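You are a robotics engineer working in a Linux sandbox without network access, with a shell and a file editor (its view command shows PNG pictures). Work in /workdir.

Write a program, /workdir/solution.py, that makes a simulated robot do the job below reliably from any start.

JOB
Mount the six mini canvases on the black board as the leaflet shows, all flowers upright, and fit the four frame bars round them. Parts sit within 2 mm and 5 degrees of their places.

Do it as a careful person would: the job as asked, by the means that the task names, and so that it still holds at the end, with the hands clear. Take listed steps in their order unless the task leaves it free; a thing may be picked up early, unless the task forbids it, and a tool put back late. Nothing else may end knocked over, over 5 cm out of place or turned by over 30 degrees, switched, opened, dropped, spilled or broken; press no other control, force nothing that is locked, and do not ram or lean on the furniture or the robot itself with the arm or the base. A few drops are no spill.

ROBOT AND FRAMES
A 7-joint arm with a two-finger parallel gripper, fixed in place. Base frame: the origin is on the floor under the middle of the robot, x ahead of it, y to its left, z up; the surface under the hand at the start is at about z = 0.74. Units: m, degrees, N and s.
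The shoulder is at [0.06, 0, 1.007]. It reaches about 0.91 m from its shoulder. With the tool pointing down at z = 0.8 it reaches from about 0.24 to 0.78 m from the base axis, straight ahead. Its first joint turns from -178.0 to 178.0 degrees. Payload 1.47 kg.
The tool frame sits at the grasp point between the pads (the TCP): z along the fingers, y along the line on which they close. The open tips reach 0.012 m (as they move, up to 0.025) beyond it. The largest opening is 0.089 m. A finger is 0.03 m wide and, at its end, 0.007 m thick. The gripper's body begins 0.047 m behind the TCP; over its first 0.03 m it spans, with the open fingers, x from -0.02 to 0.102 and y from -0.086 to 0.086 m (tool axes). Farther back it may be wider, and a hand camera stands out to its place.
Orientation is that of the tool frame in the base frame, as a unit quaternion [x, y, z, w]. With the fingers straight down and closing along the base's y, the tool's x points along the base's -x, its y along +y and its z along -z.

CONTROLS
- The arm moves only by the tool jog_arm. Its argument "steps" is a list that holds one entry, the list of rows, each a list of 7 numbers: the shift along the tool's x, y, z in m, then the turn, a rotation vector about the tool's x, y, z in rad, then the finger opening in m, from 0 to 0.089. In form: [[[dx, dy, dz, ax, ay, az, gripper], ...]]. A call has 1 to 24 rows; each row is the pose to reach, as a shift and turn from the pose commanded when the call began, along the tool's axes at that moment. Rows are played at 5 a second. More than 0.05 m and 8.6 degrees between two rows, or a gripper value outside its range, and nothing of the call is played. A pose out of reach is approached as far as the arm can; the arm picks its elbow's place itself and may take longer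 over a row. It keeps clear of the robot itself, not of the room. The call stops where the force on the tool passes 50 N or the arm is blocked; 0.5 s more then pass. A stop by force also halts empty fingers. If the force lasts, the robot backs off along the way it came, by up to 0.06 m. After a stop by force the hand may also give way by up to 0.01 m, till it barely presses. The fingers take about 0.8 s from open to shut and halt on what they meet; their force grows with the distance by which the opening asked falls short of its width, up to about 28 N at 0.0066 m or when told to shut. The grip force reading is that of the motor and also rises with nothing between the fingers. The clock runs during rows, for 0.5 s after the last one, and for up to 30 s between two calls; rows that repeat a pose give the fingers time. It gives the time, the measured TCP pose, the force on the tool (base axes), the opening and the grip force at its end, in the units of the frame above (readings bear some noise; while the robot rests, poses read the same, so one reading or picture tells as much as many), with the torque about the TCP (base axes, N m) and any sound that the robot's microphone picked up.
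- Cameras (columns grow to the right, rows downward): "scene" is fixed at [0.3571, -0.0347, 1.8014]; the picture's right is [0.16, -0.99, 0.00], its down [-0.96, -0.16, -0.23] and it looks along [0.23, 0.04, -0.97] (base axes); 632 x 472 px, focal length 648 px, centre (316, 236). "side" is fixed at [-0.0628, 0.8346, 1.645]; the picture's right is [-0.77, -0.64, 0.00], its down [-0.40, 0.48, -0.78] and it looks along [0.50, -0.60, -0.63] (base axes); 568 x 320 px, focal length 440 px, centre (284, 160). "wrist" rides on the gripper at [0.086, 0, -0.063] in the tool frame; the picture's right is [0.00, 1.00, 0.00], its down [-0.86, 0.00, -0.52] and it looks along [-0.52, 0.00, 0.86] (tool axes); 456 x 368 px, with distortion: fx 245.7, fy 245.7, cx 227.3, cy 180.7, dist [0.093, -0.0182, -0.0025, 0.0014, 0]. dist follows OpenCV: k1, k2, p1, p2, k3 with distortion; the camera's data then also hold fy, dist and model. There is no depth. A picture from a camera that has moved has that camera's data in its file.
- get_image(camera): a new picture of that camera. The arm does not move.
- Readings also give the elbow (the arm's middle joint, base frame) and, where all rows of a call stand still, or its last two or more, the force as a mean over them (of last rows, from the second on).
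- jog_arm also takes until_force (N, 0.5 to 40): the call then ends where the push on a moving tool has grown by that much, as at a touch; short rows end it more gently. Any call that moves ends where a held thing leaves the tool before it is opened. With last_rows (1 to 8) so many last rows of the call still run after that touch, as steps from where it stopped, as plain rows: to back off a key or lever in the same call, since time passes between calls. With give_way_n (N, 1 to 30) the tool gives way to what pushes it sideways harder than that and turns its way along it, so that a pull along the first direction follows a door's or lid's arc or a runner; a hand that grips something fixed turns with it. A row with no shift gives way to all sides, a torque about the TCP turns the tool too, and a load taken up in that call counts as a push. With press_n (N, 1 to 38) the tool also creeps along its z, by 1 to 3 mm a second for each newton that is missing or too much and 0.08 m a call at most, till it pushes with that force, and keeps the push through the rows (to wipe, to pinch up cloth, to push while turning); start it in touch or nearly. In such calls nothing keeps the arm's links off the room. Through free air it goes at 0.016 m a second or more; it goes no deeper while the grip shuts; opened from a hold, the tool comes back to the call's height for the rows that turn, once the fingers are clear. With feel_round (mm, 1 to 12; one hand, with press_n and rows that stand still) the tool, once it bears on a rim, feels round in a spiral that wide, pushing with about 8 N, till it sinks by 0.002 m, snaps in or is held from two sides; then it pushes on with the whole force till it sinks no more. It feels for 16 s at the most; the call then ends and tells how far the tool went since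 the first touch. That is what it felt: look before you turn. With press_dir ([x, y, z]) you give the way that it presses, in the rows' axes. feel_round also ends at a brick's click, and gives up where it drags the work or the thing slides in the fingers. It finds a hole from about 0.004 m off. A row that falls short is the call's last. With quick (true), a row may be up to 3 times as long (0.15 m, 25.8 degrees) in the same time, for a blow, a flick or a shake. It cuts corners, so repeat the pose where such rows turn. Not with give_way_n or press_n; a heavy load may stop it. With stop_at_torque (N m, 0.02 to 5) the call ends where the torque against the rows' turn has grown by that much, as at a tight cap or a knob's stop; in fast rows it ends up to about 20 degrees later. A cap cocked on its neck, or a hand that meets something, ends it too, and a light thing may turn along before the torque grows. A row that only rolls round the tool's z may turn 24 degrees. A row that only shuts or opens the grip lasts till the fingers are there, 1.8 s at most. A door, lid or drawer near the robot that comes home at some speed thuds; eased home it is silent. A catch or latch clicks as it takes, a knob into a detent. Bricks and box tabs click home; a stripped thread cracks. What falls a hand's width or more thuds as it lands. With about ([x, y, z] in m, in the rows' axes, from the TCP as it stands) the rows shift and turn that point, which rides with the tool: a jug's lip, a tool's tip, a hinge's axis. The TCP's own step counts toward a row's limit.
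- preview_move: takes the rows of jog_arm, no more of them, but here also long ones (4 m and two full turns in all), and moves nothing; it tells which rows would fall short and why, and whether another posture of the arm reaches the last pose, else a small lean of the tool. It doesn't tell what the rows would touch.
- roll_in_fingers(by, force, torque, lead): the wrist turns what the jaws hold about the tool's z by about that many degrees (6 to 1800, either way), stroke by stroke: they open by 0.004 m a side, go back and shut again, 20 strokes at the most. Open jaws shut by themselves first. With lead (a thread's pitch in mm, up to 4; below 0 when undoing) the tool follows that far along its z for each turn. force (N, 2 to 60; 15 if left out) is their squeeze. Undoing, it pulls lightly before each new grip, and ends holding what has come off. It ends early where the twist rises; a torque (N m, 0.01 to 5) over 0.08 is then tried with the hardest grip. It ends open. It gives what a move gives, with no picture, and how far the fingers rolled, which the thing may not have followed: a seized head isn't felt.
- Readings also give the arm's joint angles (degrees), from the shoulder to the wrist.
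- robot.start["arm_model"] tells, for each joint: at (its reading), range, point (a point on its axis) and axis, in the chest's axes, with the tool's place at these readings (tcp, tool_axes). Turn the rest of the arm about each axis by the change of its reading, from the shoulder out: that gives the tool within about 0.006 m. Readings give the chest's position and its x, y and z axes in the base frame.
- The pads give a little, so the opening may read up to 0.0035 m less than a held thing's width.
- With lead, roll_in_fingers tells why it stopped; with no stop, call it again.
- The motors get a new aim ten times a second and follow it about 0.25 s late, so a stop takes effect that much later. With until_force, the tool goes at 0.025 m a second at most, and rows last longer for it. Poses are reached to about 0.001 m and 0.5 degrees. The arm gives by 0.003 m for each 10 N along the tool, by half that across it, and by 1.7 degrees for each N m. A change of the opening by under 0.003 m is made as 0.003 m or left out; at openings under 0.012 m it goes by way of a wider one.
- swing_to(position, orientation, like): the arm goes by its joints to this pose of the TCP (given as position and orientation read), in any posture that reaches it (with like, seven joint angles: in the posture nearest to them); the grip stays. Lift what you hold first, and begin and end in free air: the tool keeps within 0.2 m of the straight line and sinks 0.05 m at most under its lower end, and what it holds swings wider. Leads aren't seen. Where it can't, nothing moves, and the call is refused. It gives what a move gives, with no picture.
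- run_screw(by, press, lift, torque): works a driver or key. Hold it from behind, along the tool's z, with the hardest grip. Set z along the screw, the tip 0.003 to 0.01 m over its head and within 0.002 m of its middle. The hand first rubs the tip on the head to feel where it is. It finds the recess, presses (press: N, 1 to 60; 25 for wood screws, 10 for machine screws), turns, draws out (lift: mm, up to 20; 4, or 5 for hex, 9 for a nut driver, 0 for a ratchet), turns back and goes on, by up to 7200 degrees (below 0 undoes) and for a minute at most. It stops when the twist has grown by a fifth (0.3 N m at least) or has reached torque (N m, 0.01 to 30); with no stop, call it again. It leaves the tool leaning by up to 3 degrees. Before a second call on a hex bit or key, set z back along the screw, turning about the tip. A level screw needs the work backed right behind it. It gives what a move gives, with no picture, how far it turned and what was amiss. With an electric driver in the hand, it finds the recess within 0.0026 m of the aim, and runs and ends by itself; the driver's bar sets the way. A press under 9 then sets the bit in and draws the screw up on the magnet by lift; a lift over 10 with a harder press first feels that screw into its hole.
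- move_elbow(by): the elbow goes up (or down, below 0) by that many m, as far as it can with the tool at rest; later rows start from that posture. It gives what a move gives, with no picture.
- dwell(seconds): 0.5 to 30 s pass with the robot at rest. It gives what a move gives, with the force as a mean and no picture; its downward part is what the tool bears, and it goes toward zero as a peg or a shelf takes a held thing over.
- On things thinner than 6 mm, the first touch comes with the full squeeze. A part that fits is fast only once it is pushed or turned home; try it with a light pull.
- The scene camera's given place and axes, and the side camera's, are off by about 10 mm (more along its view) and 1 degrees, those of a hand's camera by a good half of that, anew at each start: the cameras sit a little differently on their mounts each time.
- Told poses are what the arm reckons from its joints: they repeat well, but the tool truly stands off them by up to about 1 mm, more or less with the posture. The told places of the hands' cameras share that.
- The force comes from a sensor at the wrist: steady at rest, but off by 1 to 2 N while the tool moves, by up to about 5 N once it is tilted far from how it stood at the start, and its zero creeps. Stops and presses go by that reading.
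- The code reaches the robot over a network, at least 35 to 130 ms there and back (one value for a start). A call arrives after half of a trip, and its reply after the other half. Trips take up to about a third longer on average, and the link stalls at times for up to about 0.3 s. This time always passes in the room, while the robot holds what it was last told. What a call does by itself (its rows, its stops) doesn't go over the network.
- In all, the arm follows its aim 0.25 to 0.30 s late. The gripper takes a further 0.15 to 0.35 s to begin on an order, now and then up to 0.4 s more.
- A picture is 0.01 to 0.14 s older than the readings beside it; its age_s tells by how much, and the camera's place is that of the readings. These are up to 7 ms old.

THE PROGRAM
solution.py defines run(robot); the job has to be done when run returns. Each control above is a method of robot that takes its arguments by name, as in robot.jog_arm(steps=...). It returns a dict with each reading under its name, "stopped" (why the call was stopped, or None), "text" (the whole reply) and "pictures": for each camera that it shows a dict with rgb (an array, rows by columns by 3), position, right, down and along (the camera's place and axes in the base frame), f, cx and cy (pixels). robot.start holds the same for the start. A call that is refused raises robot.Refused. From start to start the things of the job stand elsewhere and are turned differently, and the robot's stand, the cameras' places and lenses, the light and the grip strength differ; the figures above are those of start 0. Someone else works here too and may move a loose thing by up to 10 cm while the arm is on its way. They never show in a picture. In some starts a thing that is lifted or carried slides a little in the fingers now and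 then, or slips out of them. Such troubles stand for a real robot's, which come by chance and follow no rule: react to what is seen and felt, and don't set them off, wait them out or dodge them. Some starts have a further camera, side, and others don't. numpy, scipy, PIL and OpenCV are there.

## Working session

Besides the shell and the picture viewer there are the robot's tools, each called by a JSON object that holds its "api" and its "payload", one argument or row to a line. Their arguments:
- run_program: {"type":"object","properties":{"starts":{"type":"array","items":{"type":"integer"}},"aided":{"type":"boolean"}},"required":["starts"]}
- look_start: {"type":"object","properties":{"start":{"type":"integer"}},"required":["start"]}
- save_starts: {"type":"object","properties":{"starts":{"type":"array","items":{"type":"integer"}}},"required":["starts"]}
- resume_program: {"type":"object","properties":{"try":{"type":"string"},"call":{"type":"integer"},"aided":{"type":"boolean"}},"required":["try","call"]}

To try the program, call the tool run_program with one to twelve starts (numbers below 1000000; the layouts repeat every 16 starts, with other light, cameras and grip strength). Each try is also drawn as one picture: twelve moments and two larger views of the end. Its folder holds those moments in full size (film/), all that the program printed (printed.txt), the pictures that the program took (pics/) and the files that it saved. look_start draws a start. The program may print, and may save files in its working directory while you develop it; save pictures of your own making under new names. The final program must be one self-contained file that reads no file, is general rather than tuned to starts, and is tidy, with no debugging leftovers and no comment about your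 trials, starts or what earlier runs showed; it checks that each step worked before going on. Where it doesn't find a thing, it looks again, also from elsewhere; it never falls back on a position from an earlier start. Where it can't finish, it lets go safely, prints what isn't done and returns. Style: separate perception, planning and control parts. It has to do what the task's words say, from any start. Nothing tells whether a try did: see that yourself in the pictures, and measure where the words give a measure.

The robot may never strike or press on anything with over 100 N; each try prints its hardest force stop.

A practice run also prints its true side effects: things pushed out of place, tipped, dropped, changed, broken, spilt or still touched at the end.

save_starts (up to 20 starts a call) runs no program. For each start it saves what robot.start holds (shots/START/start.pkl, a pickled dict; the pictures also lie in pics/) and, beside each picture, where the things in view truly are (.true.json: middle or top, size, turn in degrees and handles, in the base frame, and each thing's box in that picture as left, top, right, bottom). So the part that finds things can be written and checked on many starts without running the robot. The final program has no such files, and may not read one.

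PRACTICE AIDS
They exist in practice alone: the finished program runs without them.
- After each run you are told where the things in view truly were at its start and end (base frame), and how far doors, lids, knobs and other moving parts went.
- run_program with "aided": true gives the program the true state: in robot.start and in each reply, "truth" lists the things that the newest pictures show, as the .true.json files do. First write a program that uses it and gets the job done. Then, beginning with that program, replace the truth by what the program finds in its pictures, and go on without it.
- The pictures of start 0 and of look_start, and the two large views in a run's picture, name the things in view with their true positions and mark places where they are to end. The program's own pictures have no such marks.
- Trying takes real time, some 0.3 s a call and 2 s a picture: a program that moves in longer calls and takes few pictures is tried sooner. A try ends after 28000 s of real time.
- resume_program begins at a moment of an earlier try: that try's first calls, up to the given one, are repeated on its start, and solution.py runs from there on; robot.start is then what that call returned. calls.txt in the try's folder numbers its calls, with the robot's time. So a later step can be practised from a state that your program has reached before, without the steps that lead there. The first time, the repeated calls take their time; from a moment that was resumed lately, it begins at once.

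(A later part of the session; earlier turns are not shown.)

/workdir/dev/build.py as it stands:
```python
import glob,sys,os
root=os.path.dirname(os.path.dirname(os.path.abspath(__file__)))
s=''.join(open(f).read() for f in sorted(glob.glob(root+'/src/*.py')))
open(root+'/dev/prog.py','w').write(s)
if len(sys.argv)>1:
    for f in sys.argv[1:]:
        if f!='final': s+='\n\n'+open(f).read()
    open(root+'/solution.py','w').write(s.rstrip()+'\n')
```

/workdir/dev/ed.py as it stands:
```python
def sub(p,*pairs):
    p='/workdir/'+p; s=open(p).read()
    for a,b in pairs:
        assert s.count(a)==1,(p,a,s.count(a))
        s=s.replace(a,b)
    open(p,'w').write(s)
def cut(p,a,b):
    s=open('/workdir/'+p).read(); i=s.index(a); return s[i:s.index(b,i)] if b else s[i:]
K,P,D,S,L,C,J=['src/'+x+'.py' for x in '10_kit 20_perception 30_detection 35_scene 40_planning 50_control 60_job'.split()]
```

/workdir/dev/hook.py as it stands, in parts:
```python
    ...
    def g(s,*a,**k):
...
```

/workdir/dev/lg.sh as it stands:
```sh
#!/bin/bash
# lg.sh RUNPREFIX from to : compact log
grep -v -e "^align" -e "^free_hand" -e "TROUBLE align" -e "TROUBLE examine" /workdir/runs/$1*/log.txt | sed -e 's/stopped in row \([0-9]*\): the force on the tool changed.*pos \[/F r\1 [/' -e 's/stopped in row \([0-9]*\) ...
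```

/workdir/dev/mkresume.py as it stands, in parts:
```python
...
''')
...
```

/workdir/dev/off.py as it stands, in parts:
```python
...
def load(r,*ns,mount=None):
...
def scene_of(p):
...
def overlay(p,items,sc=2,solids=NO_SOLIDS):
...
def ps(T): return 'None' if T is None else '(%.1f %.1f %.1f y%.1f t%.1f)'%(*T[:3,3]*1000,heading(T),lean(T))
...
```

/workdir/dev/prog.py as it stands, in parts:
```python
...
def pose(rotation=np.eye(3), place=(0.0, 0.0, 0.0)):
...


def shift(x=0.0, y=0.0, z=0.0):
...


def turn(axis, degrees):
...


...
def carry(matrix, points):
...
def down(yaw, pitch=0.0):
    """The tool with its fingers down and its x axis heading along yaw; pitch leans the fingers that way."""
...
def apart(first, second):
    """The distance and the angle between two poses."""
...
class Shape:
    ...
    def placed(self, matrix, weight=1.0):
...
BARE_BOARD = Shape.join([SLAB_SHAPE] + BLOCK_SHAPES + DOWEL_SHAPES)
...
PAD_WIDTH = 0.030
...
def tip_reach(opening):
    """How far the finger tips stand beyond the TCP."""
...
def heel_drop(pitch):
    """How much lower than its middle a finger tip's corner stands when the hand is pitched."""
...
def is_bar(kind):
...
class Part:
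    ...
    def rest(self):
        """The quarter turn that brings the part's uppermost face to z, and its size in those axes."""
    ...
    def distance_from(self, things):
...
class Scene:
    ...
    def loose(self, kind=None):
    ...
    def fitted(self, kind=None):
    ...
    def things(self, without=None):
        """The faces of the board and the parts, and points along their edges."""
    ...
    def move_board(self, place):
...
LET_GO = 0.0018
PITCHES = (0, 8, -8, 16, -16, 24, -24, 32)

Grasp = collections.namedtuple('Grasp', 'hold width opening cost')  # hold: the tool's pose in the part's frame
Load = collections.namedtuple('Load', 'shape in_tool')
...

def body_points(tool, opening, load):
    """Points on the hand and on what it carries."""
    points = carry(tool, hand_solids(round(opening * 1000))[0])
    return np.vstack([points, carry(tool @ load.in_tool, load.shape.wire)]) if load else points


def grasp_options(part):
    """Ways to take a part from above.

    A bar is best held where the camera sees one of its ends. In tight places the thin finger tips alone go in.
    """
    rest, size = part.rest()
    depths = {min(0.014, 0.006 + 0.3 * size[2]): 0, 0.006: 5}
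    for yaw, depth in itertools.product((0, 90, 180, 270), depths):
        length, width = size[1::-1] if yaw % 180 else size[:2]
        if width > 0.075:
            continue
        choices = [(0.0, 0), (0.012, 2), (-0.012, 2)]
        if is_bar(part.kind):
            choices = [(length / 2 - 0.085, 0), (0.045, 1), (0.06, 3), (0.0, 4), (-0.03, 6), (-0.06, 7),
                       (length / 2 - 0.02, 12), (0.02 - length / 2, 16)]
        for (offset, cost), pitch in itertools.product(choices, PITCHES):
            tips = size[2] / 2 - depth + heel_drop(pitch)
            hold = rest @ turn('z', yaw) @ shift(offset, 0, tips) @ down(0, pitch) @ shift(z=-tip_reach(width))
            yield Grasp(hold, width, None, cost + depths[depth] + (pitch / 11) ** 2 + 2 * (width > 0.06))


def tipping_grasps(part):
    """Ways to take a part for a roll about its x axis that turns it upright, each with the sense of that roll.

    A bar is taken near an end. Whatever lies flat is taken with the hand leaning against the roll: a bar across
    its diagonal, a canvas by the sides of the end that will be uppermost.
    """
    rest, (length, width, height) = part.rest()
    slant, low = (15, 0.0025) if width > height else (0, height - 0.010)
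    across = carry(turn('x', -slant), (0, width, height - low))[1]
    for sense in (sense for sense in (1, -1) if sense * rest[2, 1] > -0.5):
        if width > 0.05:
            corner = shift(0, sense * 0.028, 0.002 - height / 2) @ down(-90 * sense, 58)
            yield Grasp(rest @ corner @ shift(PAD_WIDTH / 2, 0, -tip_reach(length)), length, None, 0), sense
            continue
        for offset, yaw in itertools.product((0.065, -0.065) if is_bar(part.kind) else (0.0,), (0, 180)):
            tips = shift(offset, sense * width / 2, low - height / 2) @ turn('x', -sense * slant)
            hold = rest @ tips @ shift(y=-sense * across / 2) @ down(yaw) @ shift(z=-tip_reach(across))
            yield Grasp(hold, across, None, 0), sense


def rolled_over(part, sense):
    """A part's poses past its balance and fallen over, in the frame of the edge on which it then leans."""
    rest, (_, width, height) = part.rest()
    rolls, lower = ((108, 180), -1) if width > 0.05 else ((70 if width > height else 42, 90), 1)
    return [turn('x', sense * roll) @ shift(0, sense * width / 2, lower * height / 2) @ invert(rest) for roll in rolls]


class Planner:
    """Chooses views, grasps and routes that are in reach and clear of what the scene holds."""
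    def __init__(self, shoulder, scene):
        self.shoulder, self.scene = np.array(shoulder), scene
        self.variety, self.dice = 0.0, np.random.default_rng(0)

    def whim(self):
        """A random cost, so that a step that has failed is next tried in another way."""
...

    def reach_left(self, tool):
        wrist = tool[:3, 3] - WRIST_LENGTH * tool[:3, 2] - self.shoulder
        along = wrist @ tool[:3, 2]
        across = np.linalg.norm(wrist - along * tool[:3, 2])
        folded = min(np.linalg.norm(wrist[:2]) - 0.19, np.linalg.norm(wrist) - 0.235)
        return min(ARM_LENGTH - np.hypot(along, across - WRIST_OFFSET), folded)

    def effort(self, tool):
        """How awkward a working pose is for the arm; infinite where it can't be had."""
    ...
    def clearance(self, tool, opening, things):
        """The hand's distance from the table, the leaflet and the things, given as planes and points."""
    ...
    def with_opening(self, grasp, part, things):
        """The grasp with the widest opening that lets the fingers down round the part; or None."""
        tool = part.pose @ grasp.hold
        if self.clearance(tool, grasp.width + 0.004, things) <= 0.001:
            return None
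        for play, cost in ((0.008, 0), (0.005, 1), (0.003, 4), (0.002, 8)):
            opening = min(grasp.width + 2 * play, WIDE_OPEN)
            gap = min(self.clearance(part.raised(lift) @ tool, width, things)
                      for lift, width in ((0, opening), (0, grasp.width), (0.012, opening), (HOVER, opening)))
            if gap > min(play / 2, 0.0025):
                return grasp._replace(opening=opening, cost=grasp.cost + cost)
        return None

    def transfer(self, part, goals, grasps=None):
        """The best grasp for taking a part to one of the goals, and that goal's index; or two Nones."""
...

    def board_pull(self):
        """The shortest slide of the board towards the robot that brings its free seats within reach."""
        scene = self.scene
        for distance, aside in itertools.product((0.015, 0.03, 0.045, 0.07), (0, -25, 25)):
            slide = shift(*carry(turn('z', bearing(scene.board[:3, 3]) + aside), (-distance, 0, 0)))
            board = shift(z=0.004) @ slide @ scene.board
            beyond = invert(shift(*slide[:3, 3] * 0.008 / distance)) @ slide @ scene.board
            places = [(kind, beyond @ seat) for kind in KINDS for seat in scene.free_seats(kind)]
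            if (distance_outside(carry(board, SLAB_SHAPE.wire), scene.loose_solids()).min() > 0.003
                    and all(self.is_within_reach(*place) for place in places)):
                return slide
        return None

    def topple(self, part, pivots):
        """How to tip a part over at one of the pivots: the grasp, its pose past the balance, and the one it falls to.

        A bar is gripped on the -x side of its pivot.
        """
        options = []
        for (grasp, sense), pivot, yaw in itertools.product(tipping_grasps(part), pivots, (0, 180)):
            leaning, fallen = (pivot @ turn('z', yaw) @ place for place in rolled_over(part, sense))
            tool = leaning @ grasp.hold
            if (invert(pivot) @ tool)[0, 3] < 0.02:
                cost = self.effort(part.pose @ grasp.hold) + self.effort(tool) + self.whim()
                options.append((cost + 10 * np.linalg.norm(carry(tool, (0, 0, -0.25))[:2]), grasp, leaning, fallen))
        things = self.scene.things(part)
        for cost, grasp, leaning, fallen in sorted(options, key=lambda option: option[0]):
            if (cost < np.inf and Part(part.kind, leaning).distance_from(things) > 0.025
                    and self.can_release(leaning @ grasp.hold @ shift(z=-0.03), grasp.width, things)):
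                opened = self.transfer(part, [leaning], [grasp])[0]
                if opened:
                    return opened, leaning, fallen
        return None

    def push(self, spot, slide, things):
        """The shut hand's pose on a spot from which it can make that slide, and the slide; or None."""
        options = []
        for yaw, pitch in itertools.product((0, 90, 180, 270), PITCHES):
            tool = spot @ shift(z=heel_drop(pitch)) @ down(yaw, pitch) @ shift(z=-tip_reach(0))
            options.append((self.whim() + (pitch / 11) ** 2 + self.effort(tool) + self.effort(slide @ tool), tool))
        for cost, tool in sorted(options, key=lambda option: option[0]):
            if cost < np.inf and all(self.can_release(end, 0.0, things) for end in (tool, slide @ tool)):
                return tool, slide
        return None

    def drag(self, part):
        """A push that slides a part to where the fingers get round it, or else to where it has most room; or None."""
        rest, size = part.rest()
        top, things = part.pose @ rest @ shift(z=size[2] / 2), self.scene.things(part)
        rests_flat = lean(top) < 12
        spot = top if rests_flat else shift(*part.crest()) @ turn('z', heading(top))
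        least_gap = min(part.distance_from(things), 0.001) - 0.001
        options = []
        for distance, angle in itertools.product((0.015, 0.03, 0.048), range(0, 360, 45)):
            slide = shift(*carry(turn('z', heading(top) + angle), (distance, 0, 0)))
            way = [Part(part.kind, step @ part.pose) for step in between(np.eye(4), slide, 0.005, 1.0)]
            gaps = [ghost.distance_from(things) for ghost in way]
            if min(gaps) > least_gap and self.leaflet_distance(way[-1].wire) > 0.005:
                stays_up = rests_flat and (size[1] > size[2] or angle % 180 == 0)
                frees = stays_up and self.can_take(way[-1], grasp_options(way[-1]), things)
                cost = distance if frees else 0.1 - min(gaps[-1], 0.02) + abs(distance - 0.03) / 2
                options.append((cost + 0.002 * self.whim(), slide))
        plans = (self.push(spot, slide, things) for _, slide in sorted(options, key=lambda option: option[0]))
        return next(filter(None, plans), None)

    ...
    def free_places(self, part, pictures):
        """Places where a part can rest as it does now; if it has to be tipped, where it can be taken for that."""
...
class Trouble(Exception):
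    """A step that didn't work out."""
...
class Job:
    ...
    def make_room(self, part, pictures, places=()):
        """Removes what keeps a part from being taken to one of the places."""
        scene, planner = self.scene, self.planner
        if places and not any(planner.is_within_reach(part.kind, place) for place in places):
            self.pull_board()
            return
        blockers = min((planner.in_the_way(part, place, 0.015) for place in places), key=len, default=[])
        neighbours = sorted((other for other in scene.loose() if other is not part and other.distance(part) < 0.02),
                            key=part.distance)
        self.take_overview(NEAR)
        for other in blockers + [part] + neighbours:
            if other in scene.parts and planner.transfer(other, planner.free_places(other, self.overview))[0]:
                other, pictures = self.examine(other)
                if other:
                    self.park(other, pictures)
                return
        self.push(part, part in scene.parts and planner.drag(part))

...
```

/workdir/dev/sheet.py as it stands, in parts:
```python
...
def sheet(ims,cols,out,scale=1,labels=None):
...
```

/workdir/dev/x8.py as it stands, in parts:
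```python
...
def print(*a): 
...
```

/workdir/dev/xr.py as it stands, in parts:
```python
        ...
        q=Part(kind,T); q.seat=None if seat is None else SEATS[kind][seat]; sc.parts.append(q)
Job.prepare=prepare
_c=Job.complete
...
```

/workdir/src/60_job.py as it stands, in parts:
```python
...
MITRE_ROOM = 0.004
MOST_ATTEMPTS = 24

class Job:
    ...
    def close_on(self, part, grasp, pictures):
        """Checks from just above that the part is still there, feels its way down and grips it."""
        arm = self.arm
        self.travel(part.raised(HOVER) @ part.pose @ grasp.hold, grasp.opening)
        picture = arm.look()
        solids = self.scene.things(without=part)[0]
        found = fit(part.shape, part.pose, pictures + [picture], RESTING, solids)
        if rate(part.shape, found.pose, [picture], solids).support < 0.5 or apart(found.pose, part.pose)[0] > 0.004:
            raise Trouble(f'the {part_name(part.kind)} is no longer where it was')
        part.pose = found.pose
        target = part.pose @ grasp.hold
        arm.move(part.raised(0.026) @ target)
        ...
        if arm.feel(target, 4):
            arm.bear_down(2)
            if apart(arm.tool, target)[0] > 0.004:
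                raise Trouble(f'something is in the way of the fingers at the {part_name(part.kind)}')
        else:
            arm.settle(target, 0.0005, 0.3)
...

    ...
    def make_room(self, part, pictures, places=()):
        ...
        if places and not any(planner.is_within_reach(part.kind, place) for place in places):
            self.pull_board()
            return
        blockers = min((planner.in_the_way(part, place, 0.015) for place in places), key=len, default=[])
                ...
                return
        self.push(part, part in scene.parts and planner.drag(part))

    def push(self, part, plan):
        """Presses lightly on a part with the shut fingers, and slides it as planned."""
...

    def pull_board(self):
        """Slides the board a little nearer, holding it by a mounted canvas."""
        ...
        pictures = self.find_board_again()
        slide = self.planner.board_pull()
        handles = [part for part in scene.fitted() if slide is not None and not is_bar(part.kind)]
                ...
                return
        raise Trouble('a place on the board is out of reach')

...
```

```bash
cd /workdir/dev; ./lg.sh 038_start308 95 175 | grep -v "board sup\|held sup\|^examine\|^inspect" | cut -c1-150 | head -90
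```

```text
park call 412 pic 96 short
pick call 412 pic 96 short
 -> short(534.2 -104.9 754.7 y3.4 t0.2) s0.97 [-0.8 0.1 -0.3 0.4 0.2] open 19.6 w 16.1 pitch 0 cost 20.0 j [-30. 5. 14. 142. -3. 33. 163.]
set_down call 427 pic 97
 DROP short (463.6 -57.6 845.6 y-167.7 t179.5)
 TROUBLE set_down a move ended early (DROP)
 TROUBLE park a move ended early (DROP)
 -> short(594.9 -322.2 761.1 y-3.8 t0.3) s0.99 [-0.1 -0.2 0.1 0.2 0.3]
pick call 440 pic 101 short
 -> short(595.1 -322.2 761.1 y-3.8 t0.4) s0.99 [ 0.1 -0.2 0.1 0.2 0.4] open 31.6 w 16.1 pitch 8 cost 0.5 j [-40. 38. 11. 92. -6. 43. -24.]
insert call 454 pic 102
 DROP short (574.9 -178.9 846.2 y20.8 t171.9)
 TROUBLE insert a move ended early (DROP)
 -> short(573.6 -219.9 760.6 y10.7 t0.2) s0.97 [-0.4 0.1 -0.4 -0.3 0.2]
pick call 466 pic 106 short
 -> short(573.7 -219.9 760.7 y10.7 t0.2) s0.97 [-0.3 0.1 -0.3 -0.3 0.2] open 31.6 w 16.1 pitch 8 cost 0.5 j [-40. 28. 18. 110. -6. 36. -30.]
insert call 476 pic 107
 DROP short (639.1 1.4 838.6 y-91.0 t171.8)
 TROUBLE insert a move ended early (DROP)
 -> short(529.9 -116.0 747.9 y170.4 t90.7) s0.91 [ -1.1 -0. -0.1 -179.6 0.7]
topple call 490 pic 111 short
look_for_holes call 504 pic 118 short
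 holes [-0.05, None] [ -1.1 -0. -0.1 -179.6 0.7]
 holes [-0.05, None] [ -1.1 -0. -0.1 -179.6 0.7]
pick call 507 pic 119 short
 stop 516 F r9 [ 593.5 -132.5 775.8] [-0.6 0.4 1.2]
 TROUBLE pick something is in the way of the fingers at the short frame bar
 TROUBLE topple something is in the way of the fingers at the short frame bar
 -> short(530.0 -116.3 747.1 y-9.7 t89.7) s0.92 [-1. -0.3 -0.9 0.3 -0.3]
topple call 523 pic 122 short
look_for_holes call 537 pic 129 short
 holes [None, -0.0] [-1. -0.3 -0.9 0.3 -0.3]
 holes [None, -0.0] [-1. -0.3 -0.9 0.3 -0.3]
pick call 540 pic 130 short
 stop 548 F r9 [ 593.9 -134. 775.9] [-0.4 0.5 1. ]
 TROUBLE pick something is in the way of the fingers at the short frame bar
 TROUBLE topple something is in the way of the fingers at the short frame bar
 -> short(530.0 -116.3 748.0 y-9.7 t89.5) s0.91 [-1. -0.3 -0. 0.3 -0.5]
topple call 555 pic 133 short
look_for_holes call 569 pic 140 short
 holes [None, -0.06] [-1. -0.3 -0. 0.3 -0.5]
 holes [None, -0.06] [-1. -0.3 -0. 0.3 -0.5]
pick call 572 pic 141 short
 stop 581 F r9 [ 593.3 -132.3 775.7] [-0.6 0.3 1. ]
 TROUBLE pick something is in the way of the fingers at the short frame bar
 TROUBLE topple something is in the way of the fingers at the short frame bar
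 -> short(529.9 -115.9 747.7 y-9.6 t89.8) s0.93 [-1.1 0.1 -0.3 0.4 -0.2]
topple call 588 pic 144 short
look_for_holes call 602 pic 151 short
 holes [None, -0.04] [-1.1 0.1 -0.3 0.4 -0.2]
 holes [None, -0.04] [-1.1 0.1 -0.3 0.4 -0.2]
pick call 605 pic 152 short
 stop 614 F r9 [ 593.6 -132.6 775.6] [0. 0.6 0.5]
 TROUBLE pick something is in the way of the fingers at the short frame bar
 TROUBLE topple something is in the way of the fingers at the short frame bar
 -> short(530.1 -116.3 747.5 y-9.7 t89.7) s0.93 [-0.9 -0.3 -0.5 0.3 -0.3]
topple call 621 pic 155 short
look_for_holes call 635 pic 162 short
 holes [None, -0.05] [-0.9 -0.3 -0.5 0.3 -0.3]
 holes [None, -0.05] [-0.9 -0.3 -0.5 0.3 -0.3]
pick call 638 pic 163 short
 stop 644 F r9 [ 593.2 -133.3 775.3] [-0.4 0.1 0.8]
 TROUBLE pick something is in the way of the fingers at the short frame bar
 TROUBLE topple something is in the way of the fingers at the short frame bar
 -> short(530.0 -116.1 747.5 y-9.7 t89.7) s0.91 [-1. -0.1 -0.5 0.3 -0.3]
topple call 651 pic 166 short
look_for_holes call 665 pic 173 short
 holes [None, -0.05] [-1. -0.1 -0.5 0.3 -0.3]
 holes [None, -0.05] [-1. -0.1 -0.5 0.3 -0.3]
pick call 668 pic 174 short
 stop 677 F r9 [ 593.2 -133.2 775.7] [-0.5 0.3 0.9]
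 TROUBLE pick something is in the way of the fingers at the short frame bar
 TROUBLE topple something is in the way of the fingers at the short frame bar
 -> short(530.0 -116.3 746.6 y-9.6 t89.6) s0.92 [-1. -0.3 -1.4 0.4 -0.4]
```

```bash
cd /workdir/dev; ./lg.sh 038_start311 0 999 | grep -v "board sup\|held sup\|^examine\|^inspect\|^survey\|^ *[a-z]*(" | grep -A40 "DROP long" | cut -c1-150 | tail -62 | head -40
```

```text
 DROP long (603.6 -113.5 846.1 y-29.8 t179.5)
 TROUBLE insert a move ended early (DROP)
 -> long(591.5 -275.8 760.3 y-0.8 t0.2) s1.00 [-0.5 0.2 -0.7 0.2 0.2]
pick call 314 pic 77 long
 -> long(591.6 -275.8 760.3 y-0.9 t0.2) s1.00 [-0.4 0.2 -0.7 0.1 0.2] open 31.6 w 15.9 pitch 0 cost 0.0 j [-54. 48. 39. 84. -32. 59. -7.]
insert call 328 pic 78
 at release [ 0.17 -0.64 -0.24] F [-0.7 -0.7 2.8]
 confirm long True [-0.2 -0.6 1. ] [0. 1.3 0.3] [-0.6 -0.4 1.3 0.4 1.1]
 -> long(568.5 -141.5 752.7 y163.6 t83.3) s0.91 [-0.5 -0.5 -0.3 -0.4 -0.7]
topple call 348 pic 83 long
look_for_holes call 362 pic 90 long
 holes [0.35, None] [-0.5 -0.5 -0.3 -0.4 -0.7]
 holes [0.35, None] [-0.5 -0.5 -0.3 -0.4 -0.7]
pick call 364 pic 91 long
 -> long(568.5 -141.5 752.5 y163.6 t83.1) s0.91 [-0.5 -0.5 -0.5 -0.4 -0.9] open 48.4 w 31.2 pitch 9 cost 0.0 j [-70. 24. 52. 130. -17. 35. 9.]
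 stop 381 F r6 [476.7 160.7 776.1] [-0.4 -0.2 0.4]
 -> long(526.7 205.7 760.5 y-125.7 t0.7) s1.00 [-0.3 -0.3 -0.5 0.3 0.7]
pick call 389 pic 94 long
 -> long(526.7 205.6 760.6 y-125.7 t0.7) s1.00 [-0.3 -0.4 -0.4 0.3 0.7] open 31.6 w 15.9 pitch 1 cost 0.0 j [-18. 36. 48. 110. -33. 50. -7.]
insert call 400 pic 95
 DROP long (760.9 29.2 834.8 y85.9 t179.6)
 TROUBLE insert a move ended early (DROP)
 -> long(789.0 12.7 755.9 y-89.1 t128.5) s0.97 [-1. -1.3 -1.1 -0.1 -0.5]
topple call 413 pic 99 long
look_for_holes call 427 pic 106 long
 holes [None, None] [-1. -1.3 -1.1 -0.1 -0.5]
 holes [None, None] [-1. -1.3 -1.1 -0.1 -0.5]
swing from [-17. -31. 19. 153. 26. 19. -19.]
push call 446 pic 114 long
 TROUBLE push the long frame bar cannot be taken as it lies
 TROUBLE topple the long frame bar cannot be taken as it lies
 -> long(789.0 13.2 755.9 y-89.2 t128.5) s0.97 [-1. -0.8 -1.1 -0.2 -0.5]
topple call 452 pic 116 long
look_for_holes call 466 pic 123 long
 holes [None, None] [-1. -0.8 -1.1 -0.2 -0.5]
 holes [None, None] [-1. -0.8 -1.1 -0.2 -0.5]
swing from [-15. -30. 17. 154. 21. 18. -16.]
push call 485 pic 131 long
 TROUBLE push the long frame bar cannot be taken as it lies
 TROUBLE topple the long frame bar cannot be taken as it lies
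```

```bash
cd /workdir/dev; ./lg.sh 038_start310 0 999 | grep -v "board sup\|held sup\|^examine\|^inspect\|^survey\|^ *[a-z]*(\|^ *stop\|release\|^insert" | cut -c1-130 | sed -n 25,130p
```

```text
 TROUBLE pick the fingers did not close on the orange canvas
 -> orange(680.2 321.0 753.5 y79.0 t1.1) s0.91 [ 0.2 0. 0.5 -0. 1.1]
pick call 194 pic 49 orange
 -> orange(679.9 321.1 753.4 y79.0 t0.6) s0.91 [-0.1 0.1 0.4 -0. 0.6] open 65.5 w 50.0 pitch 8 cost 0.5 j [ -1. 66. 56. 67. -61. 6
 confirm orange True [0.2 1.1 2.1] [-0.1 0. -0. ] [0.7 0.4 0.9 0.1 0.1]
 -> yellow(582.8 231.2 752.6 y81.8 t1.4) s0.93 [-0.2 0.2 -0.4 -0.2 1.4]
pick call 225 pic 55 yellow
 -> yellow(582.7 231.3 752.8 y81.8 t0.4) s0.93 [-0.3 0.3 -0.2 -0.2 0.4] open 65.5 w 50.0 pitch 1 cost 0.0 j [ -27. 58. 67. 98. -59
 confirm yellow True [-0.1 1.1 2.1] [-0.2 -0.4 -0. ] [ 0.7 -0.6 1. -0. 0.4]
check_board call 254 pic 59
find_board_again call 254 pic 59
 confirm blue True [-0.2 0.2 0.3] [0.1 1.5 0. ] [ 0.3 0.3 -0.7 -0. 1.5]
 confirm teal True [-0.2 -0.1 1.2] [ 0.2 0.8 -0.1] [-0.2 0.3 0.3 -0.1 0.8]
 confirm green True [-0.1 0.1 0.3] [ 0.1 -1.4 -0. ] [-0.2 0.2 -0.4 -0.1 1.5]
 confirm pink True [-0. -0.1 1.2] [-0.9 0.6 0.1] [-0. -0.3 0.1 0.1 0.9]
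 confirm orange True [-0.3 -0.2 1.8] [-1. 0.6 -0.1] [-0.3 -0.1 0.8 -0.1 1. ]
 confirm yellow True [-0.2 -0. 1.3] [-1. -0.3 -0. ] [-0.3 -0.2 0.4 -0. 1. ]
 -> long(643.1 -253.5 760.0 y-173.2 t0.4) s0.99 [ 0.1 0.5 -1. -0.2 0.4]
pick call 266 pic 65 long
 -> long(643.0 -253.6 760.1 y-173.3 t0.7) s0.99 [ 0. 0.4 -0.9 -0.3 0.7] open 25.6 w 16.0 pitch 1 cost 1.0 j [-44. 55. 36. 70. -32.
 DROP long (596.0 -110.9 845.1 y-87.7 t179.6)
 TROUBLE insert a move ended early (DROP)
 -> long(654.9 -352.9 760.0 y6.8 t0.1) s1.00 [-0.1 0.1 -1. -0.2 0.1]
pick call 288 pic 70 long
 -> long(654.9 -353.0 760.2 y6.8 t0.2) s1.00 [-0.1 0. -0.8 -0.2 0.2] open 31.6 w 16.0 pitch 0 cost 0.0 j [-30. 49. -4. 71. 4. 60. 
 DROP long (598.8 -152.9 845.2 y-108.3 t179.5)
 TROUBLE insert a move ended early (DROP)
 -> long(646.2 -168.2 772.7 y56.1 t94.3) s0.91 [ 0.2 -0.2 -0.3 0.1 0.3]
 confirm long False
topple call 313 pic 75 long
look_for_holes call 327 pic 82 long
 holes [None, -0.08] [ 0.2 -0.2 -0.3 0.1 0.3]
 holes [None, -0.08] [ 0.2 -0.2 -0.3 0.1 0.3]
pick call 329 pic 83 long
 -> long(646.1 -168.2 772.8 y56.0 t94.4) s0.91 [ 0.1 -0.2 -0.2 0. 0.4] open 48.4 w 32.0 pitch 21 cost 0.0 j [-50. 59. 41. 66. -21.
 DROP long (516.1 -328.3 839.2 y10.4 t128.2)
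 TROUBLE topple a move ended early (DROP)
 -> long(596.2 -327.1 753.1 y10.5 t90.3) s0.92 [-0.8 -0.1 -0.9 -0.5 0.3]
topple call 352 pic 86 long
look_for_holes call 366 pic 93 long
 holes [None, -0.04] [-0.8 -0.1 -0.9 -0.5 0.3]
 holes [None, -0.04] [-0.8 -0.1 -0.9 -0.5 0.3]
pick call 369 pic 94 long
 -> long(596.2 -327.0 753.2 y10.5 t90.2) s0.92 [-0.8 -0. -0.8 -0.5 0.2] open 48.4 w 32.0 pitch 15 cost 0.0 j [-65. 49. 35. 83. -17
 DROP long (593.7 -81.2 842.9 y6.7 t163.9)
 TROUBLE topple a move ended early (DROP)
 -> long(543.3 -109.1 747.0 y-86.4 t90.4) s0.97 [ -0.7 -0.1 -1. 179.6 0.4]
topple call 397 pic 101 long
look_for_holes call 411 pic 108 long
 holes [None, 0.24] [ -0.7 -0.1 -1. 179.6 0.4]
 holes [None, 0.24] [ -0.7 -0.1 -1. 179.6 0.4]
pick call 413 pic 109 long
 -> long(543.5 -109.0 747.3 y93.6 t89.7) s0.97 [-0.5 0. -0.7 -0.4 -0.3] open 42.4 w 31.7 pitch 15 cost 1.0 j [-35. 15. 27. 140. -1
 DROP long (539.5 78.7 841.7 y-39.3 t156.1)
 TROUBLE topple a move ended early (DROP)
 -> long(567.5 9.7 767.0 y116.0 t103.8) s0.93 [-0.5 -0.3 -1. 0. -0.2]
 confirm long False
topple call 436 pic 112 long
look_for_holes call 450 pic 119 long
 holes [0.57, None] [-0.5 -0.3 -1. 0. -0.2]
 holes [0.57, None] [-0.5 -0.3 -1. 0. -0.2]
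pick call 452 pic 120 long
 -> long(567.5 10.1 767.6 y116.0 t104.0) s0.93 [-0.5 0.1 -0.4 0. -0. ] open 48.4 w 32.0 pitch 30 cost 0.0 j [-42. 19. 36. 139. 12.
 DROP long (621.0 200.2 850.9 y35.2 t156.1)
 TROUBLE topple a move ended early (DROP)
 -> long(569.5 146.3 754.5 y-159.0 t89.2) s0.87 [ 0.5 0.3 0.5 0. -0.8]
topple call 475 pic 123 long
look_for_holes call 489 pic 130 long
 holes [None, 0.01] [ 0.5 0.3 0.5 0. -0.8]
 holes [None, 0.01] [ 0.5 0.3 0.5 0. -0.8]
pick call 491 pic 131 long
 -> long(569.6 146.3 754.4 y-158.9 t89.8) s0.87 [ 0.6 0.3 0.4 0.1 -0.2] open 48.4 w 31.7 pitch 15 cost 0.0 j [-23. 47. 44. 94. -20
swing from [ -2. -30. 2. 154. 2. 18. -1.]
 -> long(598.2 328.6 760.0 y-84.6 t0.2) s0.94 [ 0.2 0.6 -1. 0.4 0.2]
pick call 520 pic 134 long
 -> long(598.2 328.3 760.1 y-84.6 t0.2) s0.94 [ 0.2 0.3 -0.9 0.4 0.2] open 31.6 w 16.0 pitch 8 cost 0.5 j [ 16. 44. 20. 83. -24. 6
 DROP long (765.5 -24.2 847.1 y-87.3 t172.3)
 TROUBLE insert a move ended early (DROP)
 -> long(801.8 73.4 747.8 y-80.3 t89.3) s0.88 [-0.2 0.4 -0.2 -0.3 -0.7]
topple call 548 pic 141 long
look_for_holes call 562 pic 148 long
 holes [None, None] [-0.2 0.4 -0.2 -0.3 -0.7]
 holes [0.39, None] [-0.2 0.4 -0.2 -0.3 -0.7]
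 holes [0.39, None] [-0.2 0.4 -0.2 -0.3 -0.7]
swing from [-144. 35. 142. 151. -49. 25. 35.]
push call 581 pic 156 long
 -> long(799.4 85.5 747.1 y-80.3 t90.0) s0.88 [-0.6 -0.5 -0.9 -0.3 0. ]
topple call 597 pic 160 long
look_for_holes call 611 pic 167 long
 holes [None, None] [-0.6 -0.5 -0.9 -0.3 0. ]
 holes [0.24, None] [-0.6 -0.5 -0.9 -0.3 0. ]
 holes [0.24, None] [-0.6 -0.5 -0.9 -0.3 0. ]
swing from [-27. -32. 29. 152. 37. 22. -27.]
push call 630 pic 175 long
 -> long(795.4 124.7 747.3 y-79.7 t89.9) s0.88 [-0.6 0.7 -0.7 0.3 -0.1]
topple call 646 pic 179 long
look_for_holes call 660 pic 186 long
 holes [None, None] [-0.6 0.7 -0.7 0.3 -0.1]
 holes [0.36, None] [-0.6 0.7 -0.7 0.3 -0.1]
 holes [0.36, None] [-0.6 0.7 -0.7 0.3 -0.1]
swing from [-19. -31. 21. 153. 28. 19. -21.]
push call 679 pic 194 long
 -> long(795.1 145.9 747.5 y-79.9 t89.6) s0.89 [ 0.1 -0.1 -0.5 0.1 -0.4]
topple call 696 pic 198 long
look_for_holes call 710 pic 205 long
 holes [None, None] [ 0.1 -0.1 -0.5 0.1 -0.4]
```

```bash
cd /workdir/dev; ./lg.sh 038_start310 205 999 | grep  "^ -> \|^push\|^park\|TROUB" | cut -c1-70 | awk '{printf "%s|", $0} END{print ""}' | cut -c1-2500; python3 - <<'E'
from off import *
ims=[]
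for r,ns in (('038_start308',(110,119)),('038_start311',(97,106)),('038_start310',(140,197))):
    for p in load(r,*ns): ims.append(overlay(p,[],1))
sheet(ims,3,'/workdir/view/a.png')
E
```

```text
push call 729 pic 213 long| -> long(791.7 167.7 746.5 y-81.8 t90.2) s0.89 [-0.3 -0.3 -1.5 0.2 0.2|push call 777 pic 232 long| -> long(791.4 200.8 747.0 y-83.7 t89.7) s0.92 [ 0.4 -0.2 -1. 0.3 -0.3|push call 827 pic 251 long| -> long(789.9 201.2 747.6 y-83.7 t89.6) s0.90 [-0.1 0.2 -0.4 0.3 -0.4|push call 871 pic 268 long| -> long(787.6 200.4 747.1 y-84.8 t89.5) s0.86 [-0.4 0.4 -0.9 0.2 -0.5|push call 921 pic 287 long| -> long(788.6 200.8 747.2 y-84.9 t89.9) s0.90 [-0.4 -0.2 -0.8 0.1 -0.|push call 975 pic 308 long| -> long(788.0 200.3 747.7 y-85.0 t89.7) s0.91 [-0. -0.7 -0.3 0. -0.3]|push call 1018 pic 325 long| -> long(786.5 200.6 747.5 y-84.9 t89.6) s0.92 [-0.5 -0.4 -0.5 0.1 -0.|push call 1065 pic 342 long| -> long(785.7 200.7 747.1 y-85.0 t89.6) s0.89 [-0.3 -0.3 -0.9 0. -0.4|push call 1108 pic 359 long| -> long(784.7 200.5 747.6 y-85.0 t89.6) s0.90 [-0.3 -0.5 -0.4 -0. -0.|push call 1151 pic 376 long| -> long(784.1 200.4 747.4 y-85.0 t89.7) s0.90 [ 0.1 -0.6 -0.6 0. -0.3|push call 1197 pic 393 long| -> long(784.6 202.6 747.5 y-84.9 t89.6) s0.93 [-0.4 -0.4 -0.5 0.1 -0.|push call 1242 pic 410 long| -> long(785.3 202.9 747.5 y-85.0 t89.5) s0.89 [ 0.3 -0.1 -0.5 -0. -0.|push call 1296 pic 431 long|
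```

View /workdir/view/a.png

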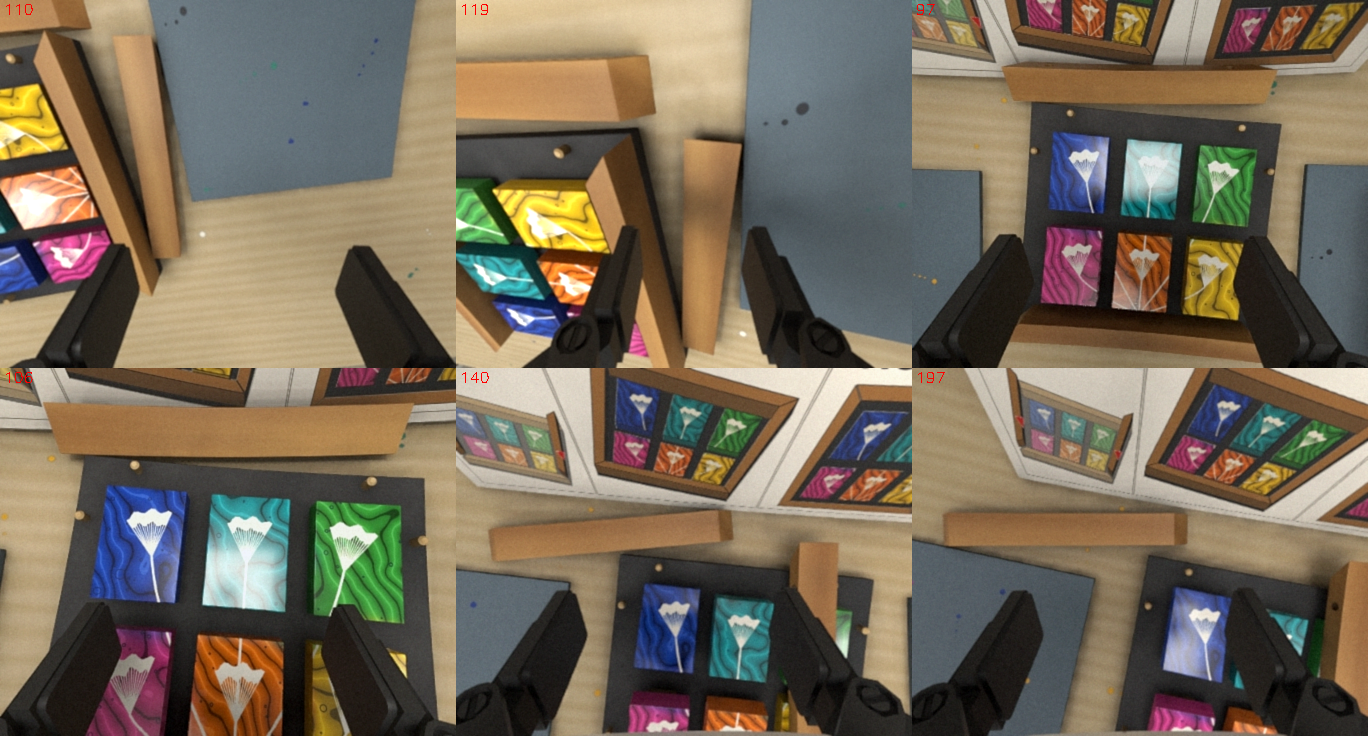

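```bash
cd /workdir/dev; cat > e2.py <<'E'
from ed import *
sub(L,(cut(L,"def tipping_grasps","def rolled_over"),'''def rolling_grasps(part, sense):
    """Ways to take a part for a roll about its x axis in that sense.

    A bar is taken near an end. Whatever lies flat is taken with the hand leaning against the roll: a bar across
    its diagonal, a canvas by the sides of the end that will be uppermost.
    """
    rest, (length, width, height) = part.rest()
    if width > 0.05:
        corner = shift(0, sense * 0.028, 0.002 - height / 2) @ down(-90 * sense, 58)
        yield Grasp(rest @ corner @ shift(PAD_WIDTH / 2, 0, -tip_reach(length)), length, None, 0)
        return
    slant, low = (15, 0.0025) if width > height else (0, height - 0.010)
    across = carry(turn('x', -slant), (0, width, height - low))[1]
    for offset, yaw in itertools.product((0.065, -0.065) if is_bar(part.kind) else (0.0,), (0, 180)):
        tips = shift(offset, sense * width / 2, low - height / 2) @ turn('x', -sense * slant)
        hold = rest @ tips @ shift(y=-sense * across / 2) @ down(yaw) @ shift(z=-tip_reach(across))
        yield Grasp(hold, across, None, 0)


def tipping_grasps(part):
    """The grasps for a roll that turns a part upright, each with the sense of that roll."""
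    senses = [sense for sense in (1, -1) if sense * part.rest()[0][2, 1] > -0.5]
    return [(grasp, sense) for sense in senses for grasp in rolling_grasps(part, sense)]


'''),
('''(pitch / 11) ** 2 + 2 * (width > 0.06))
''','''(pitch / 11) ** 2 + 2 * (width > 0.06))
    if is_bar(part.kind) and size[1] > size[2]:
        yield from (grasp._replace(cost=10) for sense in (1, -1) for grasp in rolling_grasps(part, sense))
'''),
('''    A bar is best held where the camera sees one of its ends. In tight places the thin finger tips alone go in.
''','''    A bar is best held where the camera sees one of its ends. In tight places the thin finger tips alone go in.
    A lying bar can also be taken across its diagonal, which reaches farther.
'''),
('''        self.variety, self.dice = 0.0, np.random.default_rng(0)
''','''        self.variety, self.dice = 0.0, np.random.default_rng(0)
        self.stops = []
'''),
('''    def reach_left(self, tool):''','''    def note_stop(self, tool, opening):
        """Remembers where the fingers met something unseen on their way down."""
        self.stops.append((tool[:2, 3], body_points(tool, opening)[:, 2].min()))

    def is_barred(self, tool, opening):
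        return any(np.linalg.norm(tool[:2, 3] - place) < 0.012
                   and body_points(tool, opening)[:, 2].min() < height - 0.002 for place, height in self.stops)

    def reach_left(self, tool):'''),
("def body_points(tool, opening, load):","def body_points(tool, opening, load=None):"),
('''        if self.clearance(tool, grasp.width + 0.004, things) <= 0.001:
''','''        if self.is_barred(tool, grasp.width + 0.004) or self.clearance(tool, grasp.width + 0.004, things) <= 0.001:
'''),
('''    def board_pull(self):
        """The shortest slide of the board towards the robot that brings its free seats within reach."""
        scene = self.scene
        for distance, aside in itertools.product((0.015, 0.03, 0.045, 0.07), (0, -25, 25)):
''','''    def board_pull(self, distances):
        """The shortest slide of the board towards the robot that leaves its free seats within reach; or None."""
        scene = self.scene
        for distance, aside in itertools.product(distances, (0, -25, 25)):
'''),
('''    def topple(self, part, pivots):''','''    def is_trapped(self, part):
        """Whether a part lies far out and close behind the board, and the board can be pulled away from it."""
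        board = BARE_BOARD.placed(self.scene.board)
        return (np.linalg.norm(part.pose[:2, 3]) > max(np.linalg.norm(self.scene.board[:2, 3]) + 0.1, 0.72)
                and part.distance_from((board.planes, board.wire)) < 0.04
                and self.scene.fitted() and self.board_pull(LONG_PULLS) is not None)

    def topple(self, part, pivots):'''),
('''        for yaw, pitch in itertools.product((0, 90, 180, 270), PITCHES):
            tool = spot @ shift(z=heel_drop(pitch)) @ down(yaw, pitch) @ shift(z=-tip_reach(0))
''','''        for yaw, pitch, (axis, share) in itertools.product((0, 90, 180, 270), PITCHES, (('y', 1.0), ('x', 0.47))):
            tool = spot @ shift(z=share * heel_drop(pitch)) @ down(yaw) @ turn(axis, pitch) @ shift(z=-tip_reach(0))
'''),
('''                cost = distance if frees else 0.1 - min(gaps[-1], 0.02) + abs(distance - 0.03) / 2
                options.append((cost + 0.002 * self.whim(), slide))
''','''                far_out = max(np.linalg.norm(way[-1].pose[:2, 3]) - 0.72, 0.0)
                cost = distance if frees else 0.1 - min(gaps[-1], 0.02) + abs(distance - 0.03) / 2 + far_out
                options.append((cost + 0.008 * self.whim(), slide))
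'''),
('''PITCHES = (0, 8, -8, 16, -16, 24, -24, 32)
''','''PITCHES = (0, 8, -8, 16, -16, 24, -24, 32)
SHORT_PULLS, LONG_PULLS = (0.015, 0.03), (0.045, 0.07)
'''))
sub(J,('''            if apart(arm.tool, target)[0] > 0.004:
''','''            if apart(arm.tool, target)[0] > 0.004:
                self.planner.note_stop(arm.tool, arm.opening)
'''),
('''            self.pull_board()
''','''            self.pull_board(SHORT_PULLS + LONG_PULLS)
'''),
('''        self.push(part, part in scene.parts and planner.drag(part))
''','''        if planner.is_trapped(part):
            self.pull_board(LONG_PULLS)
        else:
            self.push(part, planner.drag(part))
'''),
("    def pull_board(self):","    def pull_board(self, distances):"),
("self.planner.board_pull()","self.planner.board_pull(distances)"),
("raise Trouble('a place on the board is out of reach')","raise Trouble('the board cannot be pulled nearer')"),
("MOST_ATTEMPTS = 24","MOST_ATTEMPTS = 32"))
E
python3 e2.py; python3 build.py; grep -n "take_overview" ../src/60_job.py
```

```text
56:    def take_overview(self, radius):
92:            pictures = self.take_overview(SURVEY_RADII[attempt % 2])
117:        pictures = self.take_overview(radius)
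327:        self.take_overview(NEAR)
397:            pivots = [edge @ shift(0.028) for edge in find_mat_edges(self.take_overview(USUAL - 0.07), scene.table)]
400:            pivots = self.planner.free_spots((0.07, 0.13), self.take_overview(NEAR), scene.things(part)[0])
```

```bash
cd /workdir/dev; python3 - <<'E'
from ed import *
sub(J,("if other in scene.parts and planner.transfer","if planner.transfer"))
E
python3 build.py; cat > t304.py <<'E'
from off import *
def show(r,n,ov,stop=None):
    p=load(r,n)[0]; sc=scene_of(p); pl=Planner((.06,0,1.007),sc); O=load(r,*ov)
    if stop: pl.stops.append(stop)
    b=min([q for q in sc.loose() if not q.is_upright],key=lambda q:q.pose[2,3]); print(r,b.kind,ps(b.pose),'leaflet',ps(sc.leaflet))
    t=time.time()
    print('  tipping',[bool(pl.with_opening(g,b,sc.things(b))) and pl.effort(b.pose@g.hold)<99 for g,_ in tipping_grasps(b)])
    places=pl.free_places(b,O); g,i=pl.transfer(b,places); print('  park',len(places),g and (ps(b.pose@g.hold),g.opening,g.cost))
    print('  trapped',bool(pl.is_trapped(b))); d=pl.drag(b); print('  drag',d and (ps(d[0]),d[1][:3,3]*1e3))
    s=pl.board_pull(LONG_PULLS)
    if s is not None:
        sc.move_board(s@sc.board); g,i=pl.transfer(b,places); print('  after pull: park',g and (ps(b.pose@g.hold),g.opening,g.cost)); d=pl.drag(b); print('  drag',d and (ps(d[0]),d[1][:3,3]*1e3))
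    print('  t',time.time()-t)
show('038_start308',122,range(122,129),(np.array([.5935,-.1325]),.746))
show('038_start311',114,range(107,114))
show('038_start310',150,range(149,156))
show('038_start310',255,range(244,251))
E
python3 t304.py
```

```text
038_start308 short (530.0 -116.3 747.1 y-9.7 t89.7) leaflet (775.5 37.5 739.7 y-89.0 t0.0)
  tipping [False, False, False, False]
  park 8 ('(578.0 -124.3 770.7 y-9.7 t171.6)', np.float64(0.039999999999999994), np.float64(2.5289256198347108))
  trapped False
  drag ('(530.3 -116.1 779.9 y-9.7 t179.5)', array([14.79, -2.52,  0.  ]))
  after pull: park ('(549.9 -119.5 769.0 y-9.7 t179.5)', np.float64(0.046), np.float64(0.0))
  drag ('(530.3 -116.1 779.9 y-9.7 t179.5)', array([14.79, -2.52,  0.  ]))
  t 0.722710132598877
038_start311 long (789.0 12.7 755.9 y-89.1 t128.5) leaflet (799.8 19.9 739.4 y-88.0 t0.0)
  tipping [False, False, False, False]
  park 38 None
  trapped True
  drag None
  after pull: park ('(772.7 -89.3 777.1 y-84.1 t140.7)', np.float64(0.033999999999999996), np.float64(25.52892561983471))
  drag ('(789.1 12.5 797.3 y90.9 t164.0)', array([-30.  ,  -0.45,   0.  ]))
  t 1.0886011123657227
038_start310 long (801.8 73.4 747.8 y-80.3 t89.3) leaflet (840.0 -16.0 739.5 y-90.0 t0.0)
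  tipping [False, False, False, False]
  park 38 ('(784.9 136.6 770.4 y99.7 t164.3)', np.float64(0.04836830427951507), 10)
  trapped True
  drag ('(794.6 72.3 783.7 y9.8 t163.3)', array([-2.53, 14.79,  0.  ]))
  after pull: park ('(784.9 136.6 770.4 y99.7 t164.3)', np.float64(0.04836830427951507), 10)
  drag ('(794.6 72.3 783.7 y9.8 t163.3)', array([-2.53, 14.79,  0.  ]))
  t 1.0517189502716064
038_start310 long (789.9 201.2 747.6 y-83.7 t89.6) leaflet (840.0 -16.0 739.5 y-90.0 t0.0)
  tipping [False, False, False, False]
  park 38 ('(791.1 135.9 770.3 y96.3 t164.6)', np.float64(0.04836830427951507), 10)
  trapped True
  drag ('(782.7 200.4 783.5 y6.3 t163.6)', array([  1.65, -14.91,   0.  ]))
  after pull: park ('(791.1 135.9 770.3 y96.3 t164.6)', np.float64(0.04836830427951507), 10)
  drag ('(782.7 200.4 783.5 y6.3 t163.6)', array([  1.65, -14.91,   0.  ]))
  t 1.5575971603393555
```

```bash
cd /workdir/dev; sed -i "s/^Job.prepare=prepare$/Job.prepare=prepare\n_c=Job.complete\nJob.complete=lambda s,k: _c(s,k) if len(k)>6 or len(s.scene.fitted())<6 else None/" mkresume.py; python3 mkresume.py 038_start311 97; python3 build.py hook.py xr.py
```

```text
call 411
```

{"api": "resume_program", "payload": {
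  "try": "038_start311",
  "call": 411,
  "aided": true
}}

```text
start 311: the program ran to its end; ended at 1232 s after 394 calls; force stops 0; side effects: none; picture: runs/039_start311/film.png
truly, at the start (base frame, m): backing board middle [0.658, 0.004, 0.753], turned 86.0 degrees; blue mini canvas middle [0.655, 0.29, 0.753], turned -90.0 degrees; teal mini canvas middle [0.55, 0.184, 0.753], turned -51.0 degrees; green mini canvas middle [0.655, 0.37, 0.753], turned -92.0 degrees; yellow mini canvas middle [0.555, 0.29, 0.753], turned -90.0 degrees; orange mini canvas middle [0.555, 0.37, 0.753], turned 88.0 degrees; pink mini canvas middle [0.661, 0.18, 0.753], turned 104.0 degrees; long frame bar middle [0.594, -0.176, 0.761], turned 179.0 degrees; short frame bar middle [0.593, -0.226, 0.761], turned 179.0 degrees; long frame bar middle [0.592, -0.276, 0.761], turned -1.0 degrees; short frame bar middle [0.591, -0.326, 0.761], turned -1.0 degrees; frame bar board middle [0.593, -0.251, 0.743], turned -91.0 degrees
truly, at the end (base frame, m): backing board middle [0.575, 0.004, 0.753], turned 86.0 degrees; blue mini canvas middle [0.623, 0.067, 0.765], turned -94.0 degrees; teal mini canvas middle [0.619, 0.001, 0.765], turned -94.0 degrees; green mini canvas middle [0.615, -0.064, 0.765], turned -94.0 degrees; yellow mini canvas middle [0.529, -0.058, 0.765], turned -94.0 degrees; orange mini canvas middle [0.532, 0.007, 0.765], turned -94.0 degrees; pink mini canvas middle [0.537, 0.073, 0.765], turned -94.0 degrees; long frame bar middle [0.674, -0.003, 0.769], turned -94.0 degrees; short frame bar middle [0.568, -0.107, 0.769], turned 177.0 degrees; long frame bar middle [0.478, 0.01, 0.769], turned 87.0 degrees; short frame bar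 middle [0.582, 0.115, 0.769], turned -4.0 degrees; frame bar board middle [0.592, -0.251, 0.743], turned -91.0 degrees; float frame leaflet middle [0.895, 0.026, 0.873], turned -88.0 degrees; mini canvas board middle [0.605, 0.29, 0.743], turned -90.0 degrees
Done: the six canvases and the four frame bars sit in their places.
pics 123 cpu 60
```

```bash
cd /workdir/dev; cat > lq.sh <<'E'
#!/bin/bash
/workdir/dev/lg.sh "$@" | grep -v "board sup\|held sup\|^examine\|^inspect\|^survey\|^ *[a-z]*(\|release\|^insert\|confirm .* True\|^find_board\|TROUBLE \(topple\|park\|insert\)\|^look_for\|holes" | cut -c1-${C:-110}
E
chmod +x lq.sh; ./lq.sh 039_start311 | head -70; python3 mkresume.py 038_start310 139; python3 build.py hook.py xr.py
```

```text
 -> long(789.1 12.8 755.7 y-89.3 t128.5) s0.96 [-0.9 -1.2 -1.3 -0.3 -0.5]
topple call 5 pic 4 long
swing from [-18. -30. 20. 153. 26. 20. -18.]
pull_board call 38 pic 19
 -> long(788.1 13.1 754.6 y-88.4 t124.6) s0.98 [-0.9 -0.9 -0.4 -0.4 -0.4]
topple call 60 pic 24 long
swing from [-22. -31. 24. 153. 32. 21. -24.]
pull_board call 93 pic 39
 -> long(788.4 13.2 753.3 y-88.3 t124.7) s0.97 [-0.6 -0.8 -1.7 -0.3 -0.3]
topple call 109 pic 44 long
swing from [-16. -30. 19. 153. 24. 19. -17.]
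push call 142 pic 59 long
 stop 149 F r9 [789.2 13.8 791.3] [ 0. -0.7 0.8]
 -> long(779.7 12.5 746.9 y91.9 t89.8) s0.89 [ -0.3 -0.5 -1.1 179.9 -0.2]
topple call 160 pic 63 long
swing from [-12. -30. 14. 154. 18. 18. -14.]
push call 193 pic 78 long
 stop 200 F r7 [772.8 11.2 779.7] [ 0.5 -0.6 1.3]
 -> long(768.9 22.9 745.8 y-87.2 t90.1) s0.90 [-0.1 -1.1 -2.2 -0.2 0.1]
topple call 207 pic 80 long
pick call 223 pic 88 long
swing from [-24. -31. 26. 152. 34. 21. -25.]
 -> long(768.9 22.3 745.8 y-87.2 t90.2) s0.90 [-0.1 -1.7 -2.2 -0.2 0.2] open 36.4 w 31.2 pitch 15 cost 8.0 j [
 stop 248 F r7 [466.6 266.3 775.8] [-0.1 -0.4 0.7]
 -> long(533.5 295.5 753.4 y0.7 t88.9) s0.92 [ -0.5 -1.5 -0.6 179.7 -1.1]
topple call 260 pic 93 long
pick call 277 pic 101 long
 -> long(533.4 295.5 753.3 y-179.3 t91.2) s0.92 [-0.6 -1.5 -0.7 -0.3 1.2] open 48.4 w 31.2 pitch 16 cost 0.0 j
 stop 292 F r8 [467.3 346.1 775.8] [ 0.5 -0.6 0.9]
 -> long(532.6 360.4 760.1 y178.0 t0.3) s0.97 [-0.4 -0.6 -0.9 0. 0.3]
pick call 300 pic 104 long
 -> long(532.9 360.4 760.2 y178.1 t0.2) s0.97 [-0.1 -0.6 -0.8 0.1 0.2] open 31.6 w 15.9 pitch 8 cost 0.5 j [ 1
 stop 318 F r6 [675.1 27.2 803.6] [-0.3 -0.5 0.4]
 -> short(591.9 -226.3 759.9 y179.1 t0.3) s1.00 [-1.1 -0.3 -1.1 0.1 0.3]
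pick call 328 pic 110 short
 -> short(591.8 -226.3 760.0 y179.1 t0.2) s1.00 [-1.2 -0.3 -1. 0.1 0.2] open 31.6 w 15.9 pitch 0 cost 0.0 j [-
 -> short(590.3 -326.1 760.2 y-0.9 t0.1) s0.99 [-0.7 -0.1 -0.8 0.1 0.1]
pick call 358 pic 116 short
 -> short(590.6 -326.1 760.3 y-0.9 t0.0) s0.99 [-0.4 -0.1 -0.7 0.1 0. ] open 31.6 w 15.9 pitch 0 cost 0.0 j [-
 stop 381 F r8 [601.6 113.1 794.4] [ 0.4 -0.5 0.4]
check_board call 386 pic 120
call 546
```

```bash
cd /workdir/dev; python3 - <<'E'
from ed import *
sub(L,("board.wire)) < 0.04","board.wire)) < 0.032"))
E
python3 build.py hook.py xr.py
```

```text
(no output)
```

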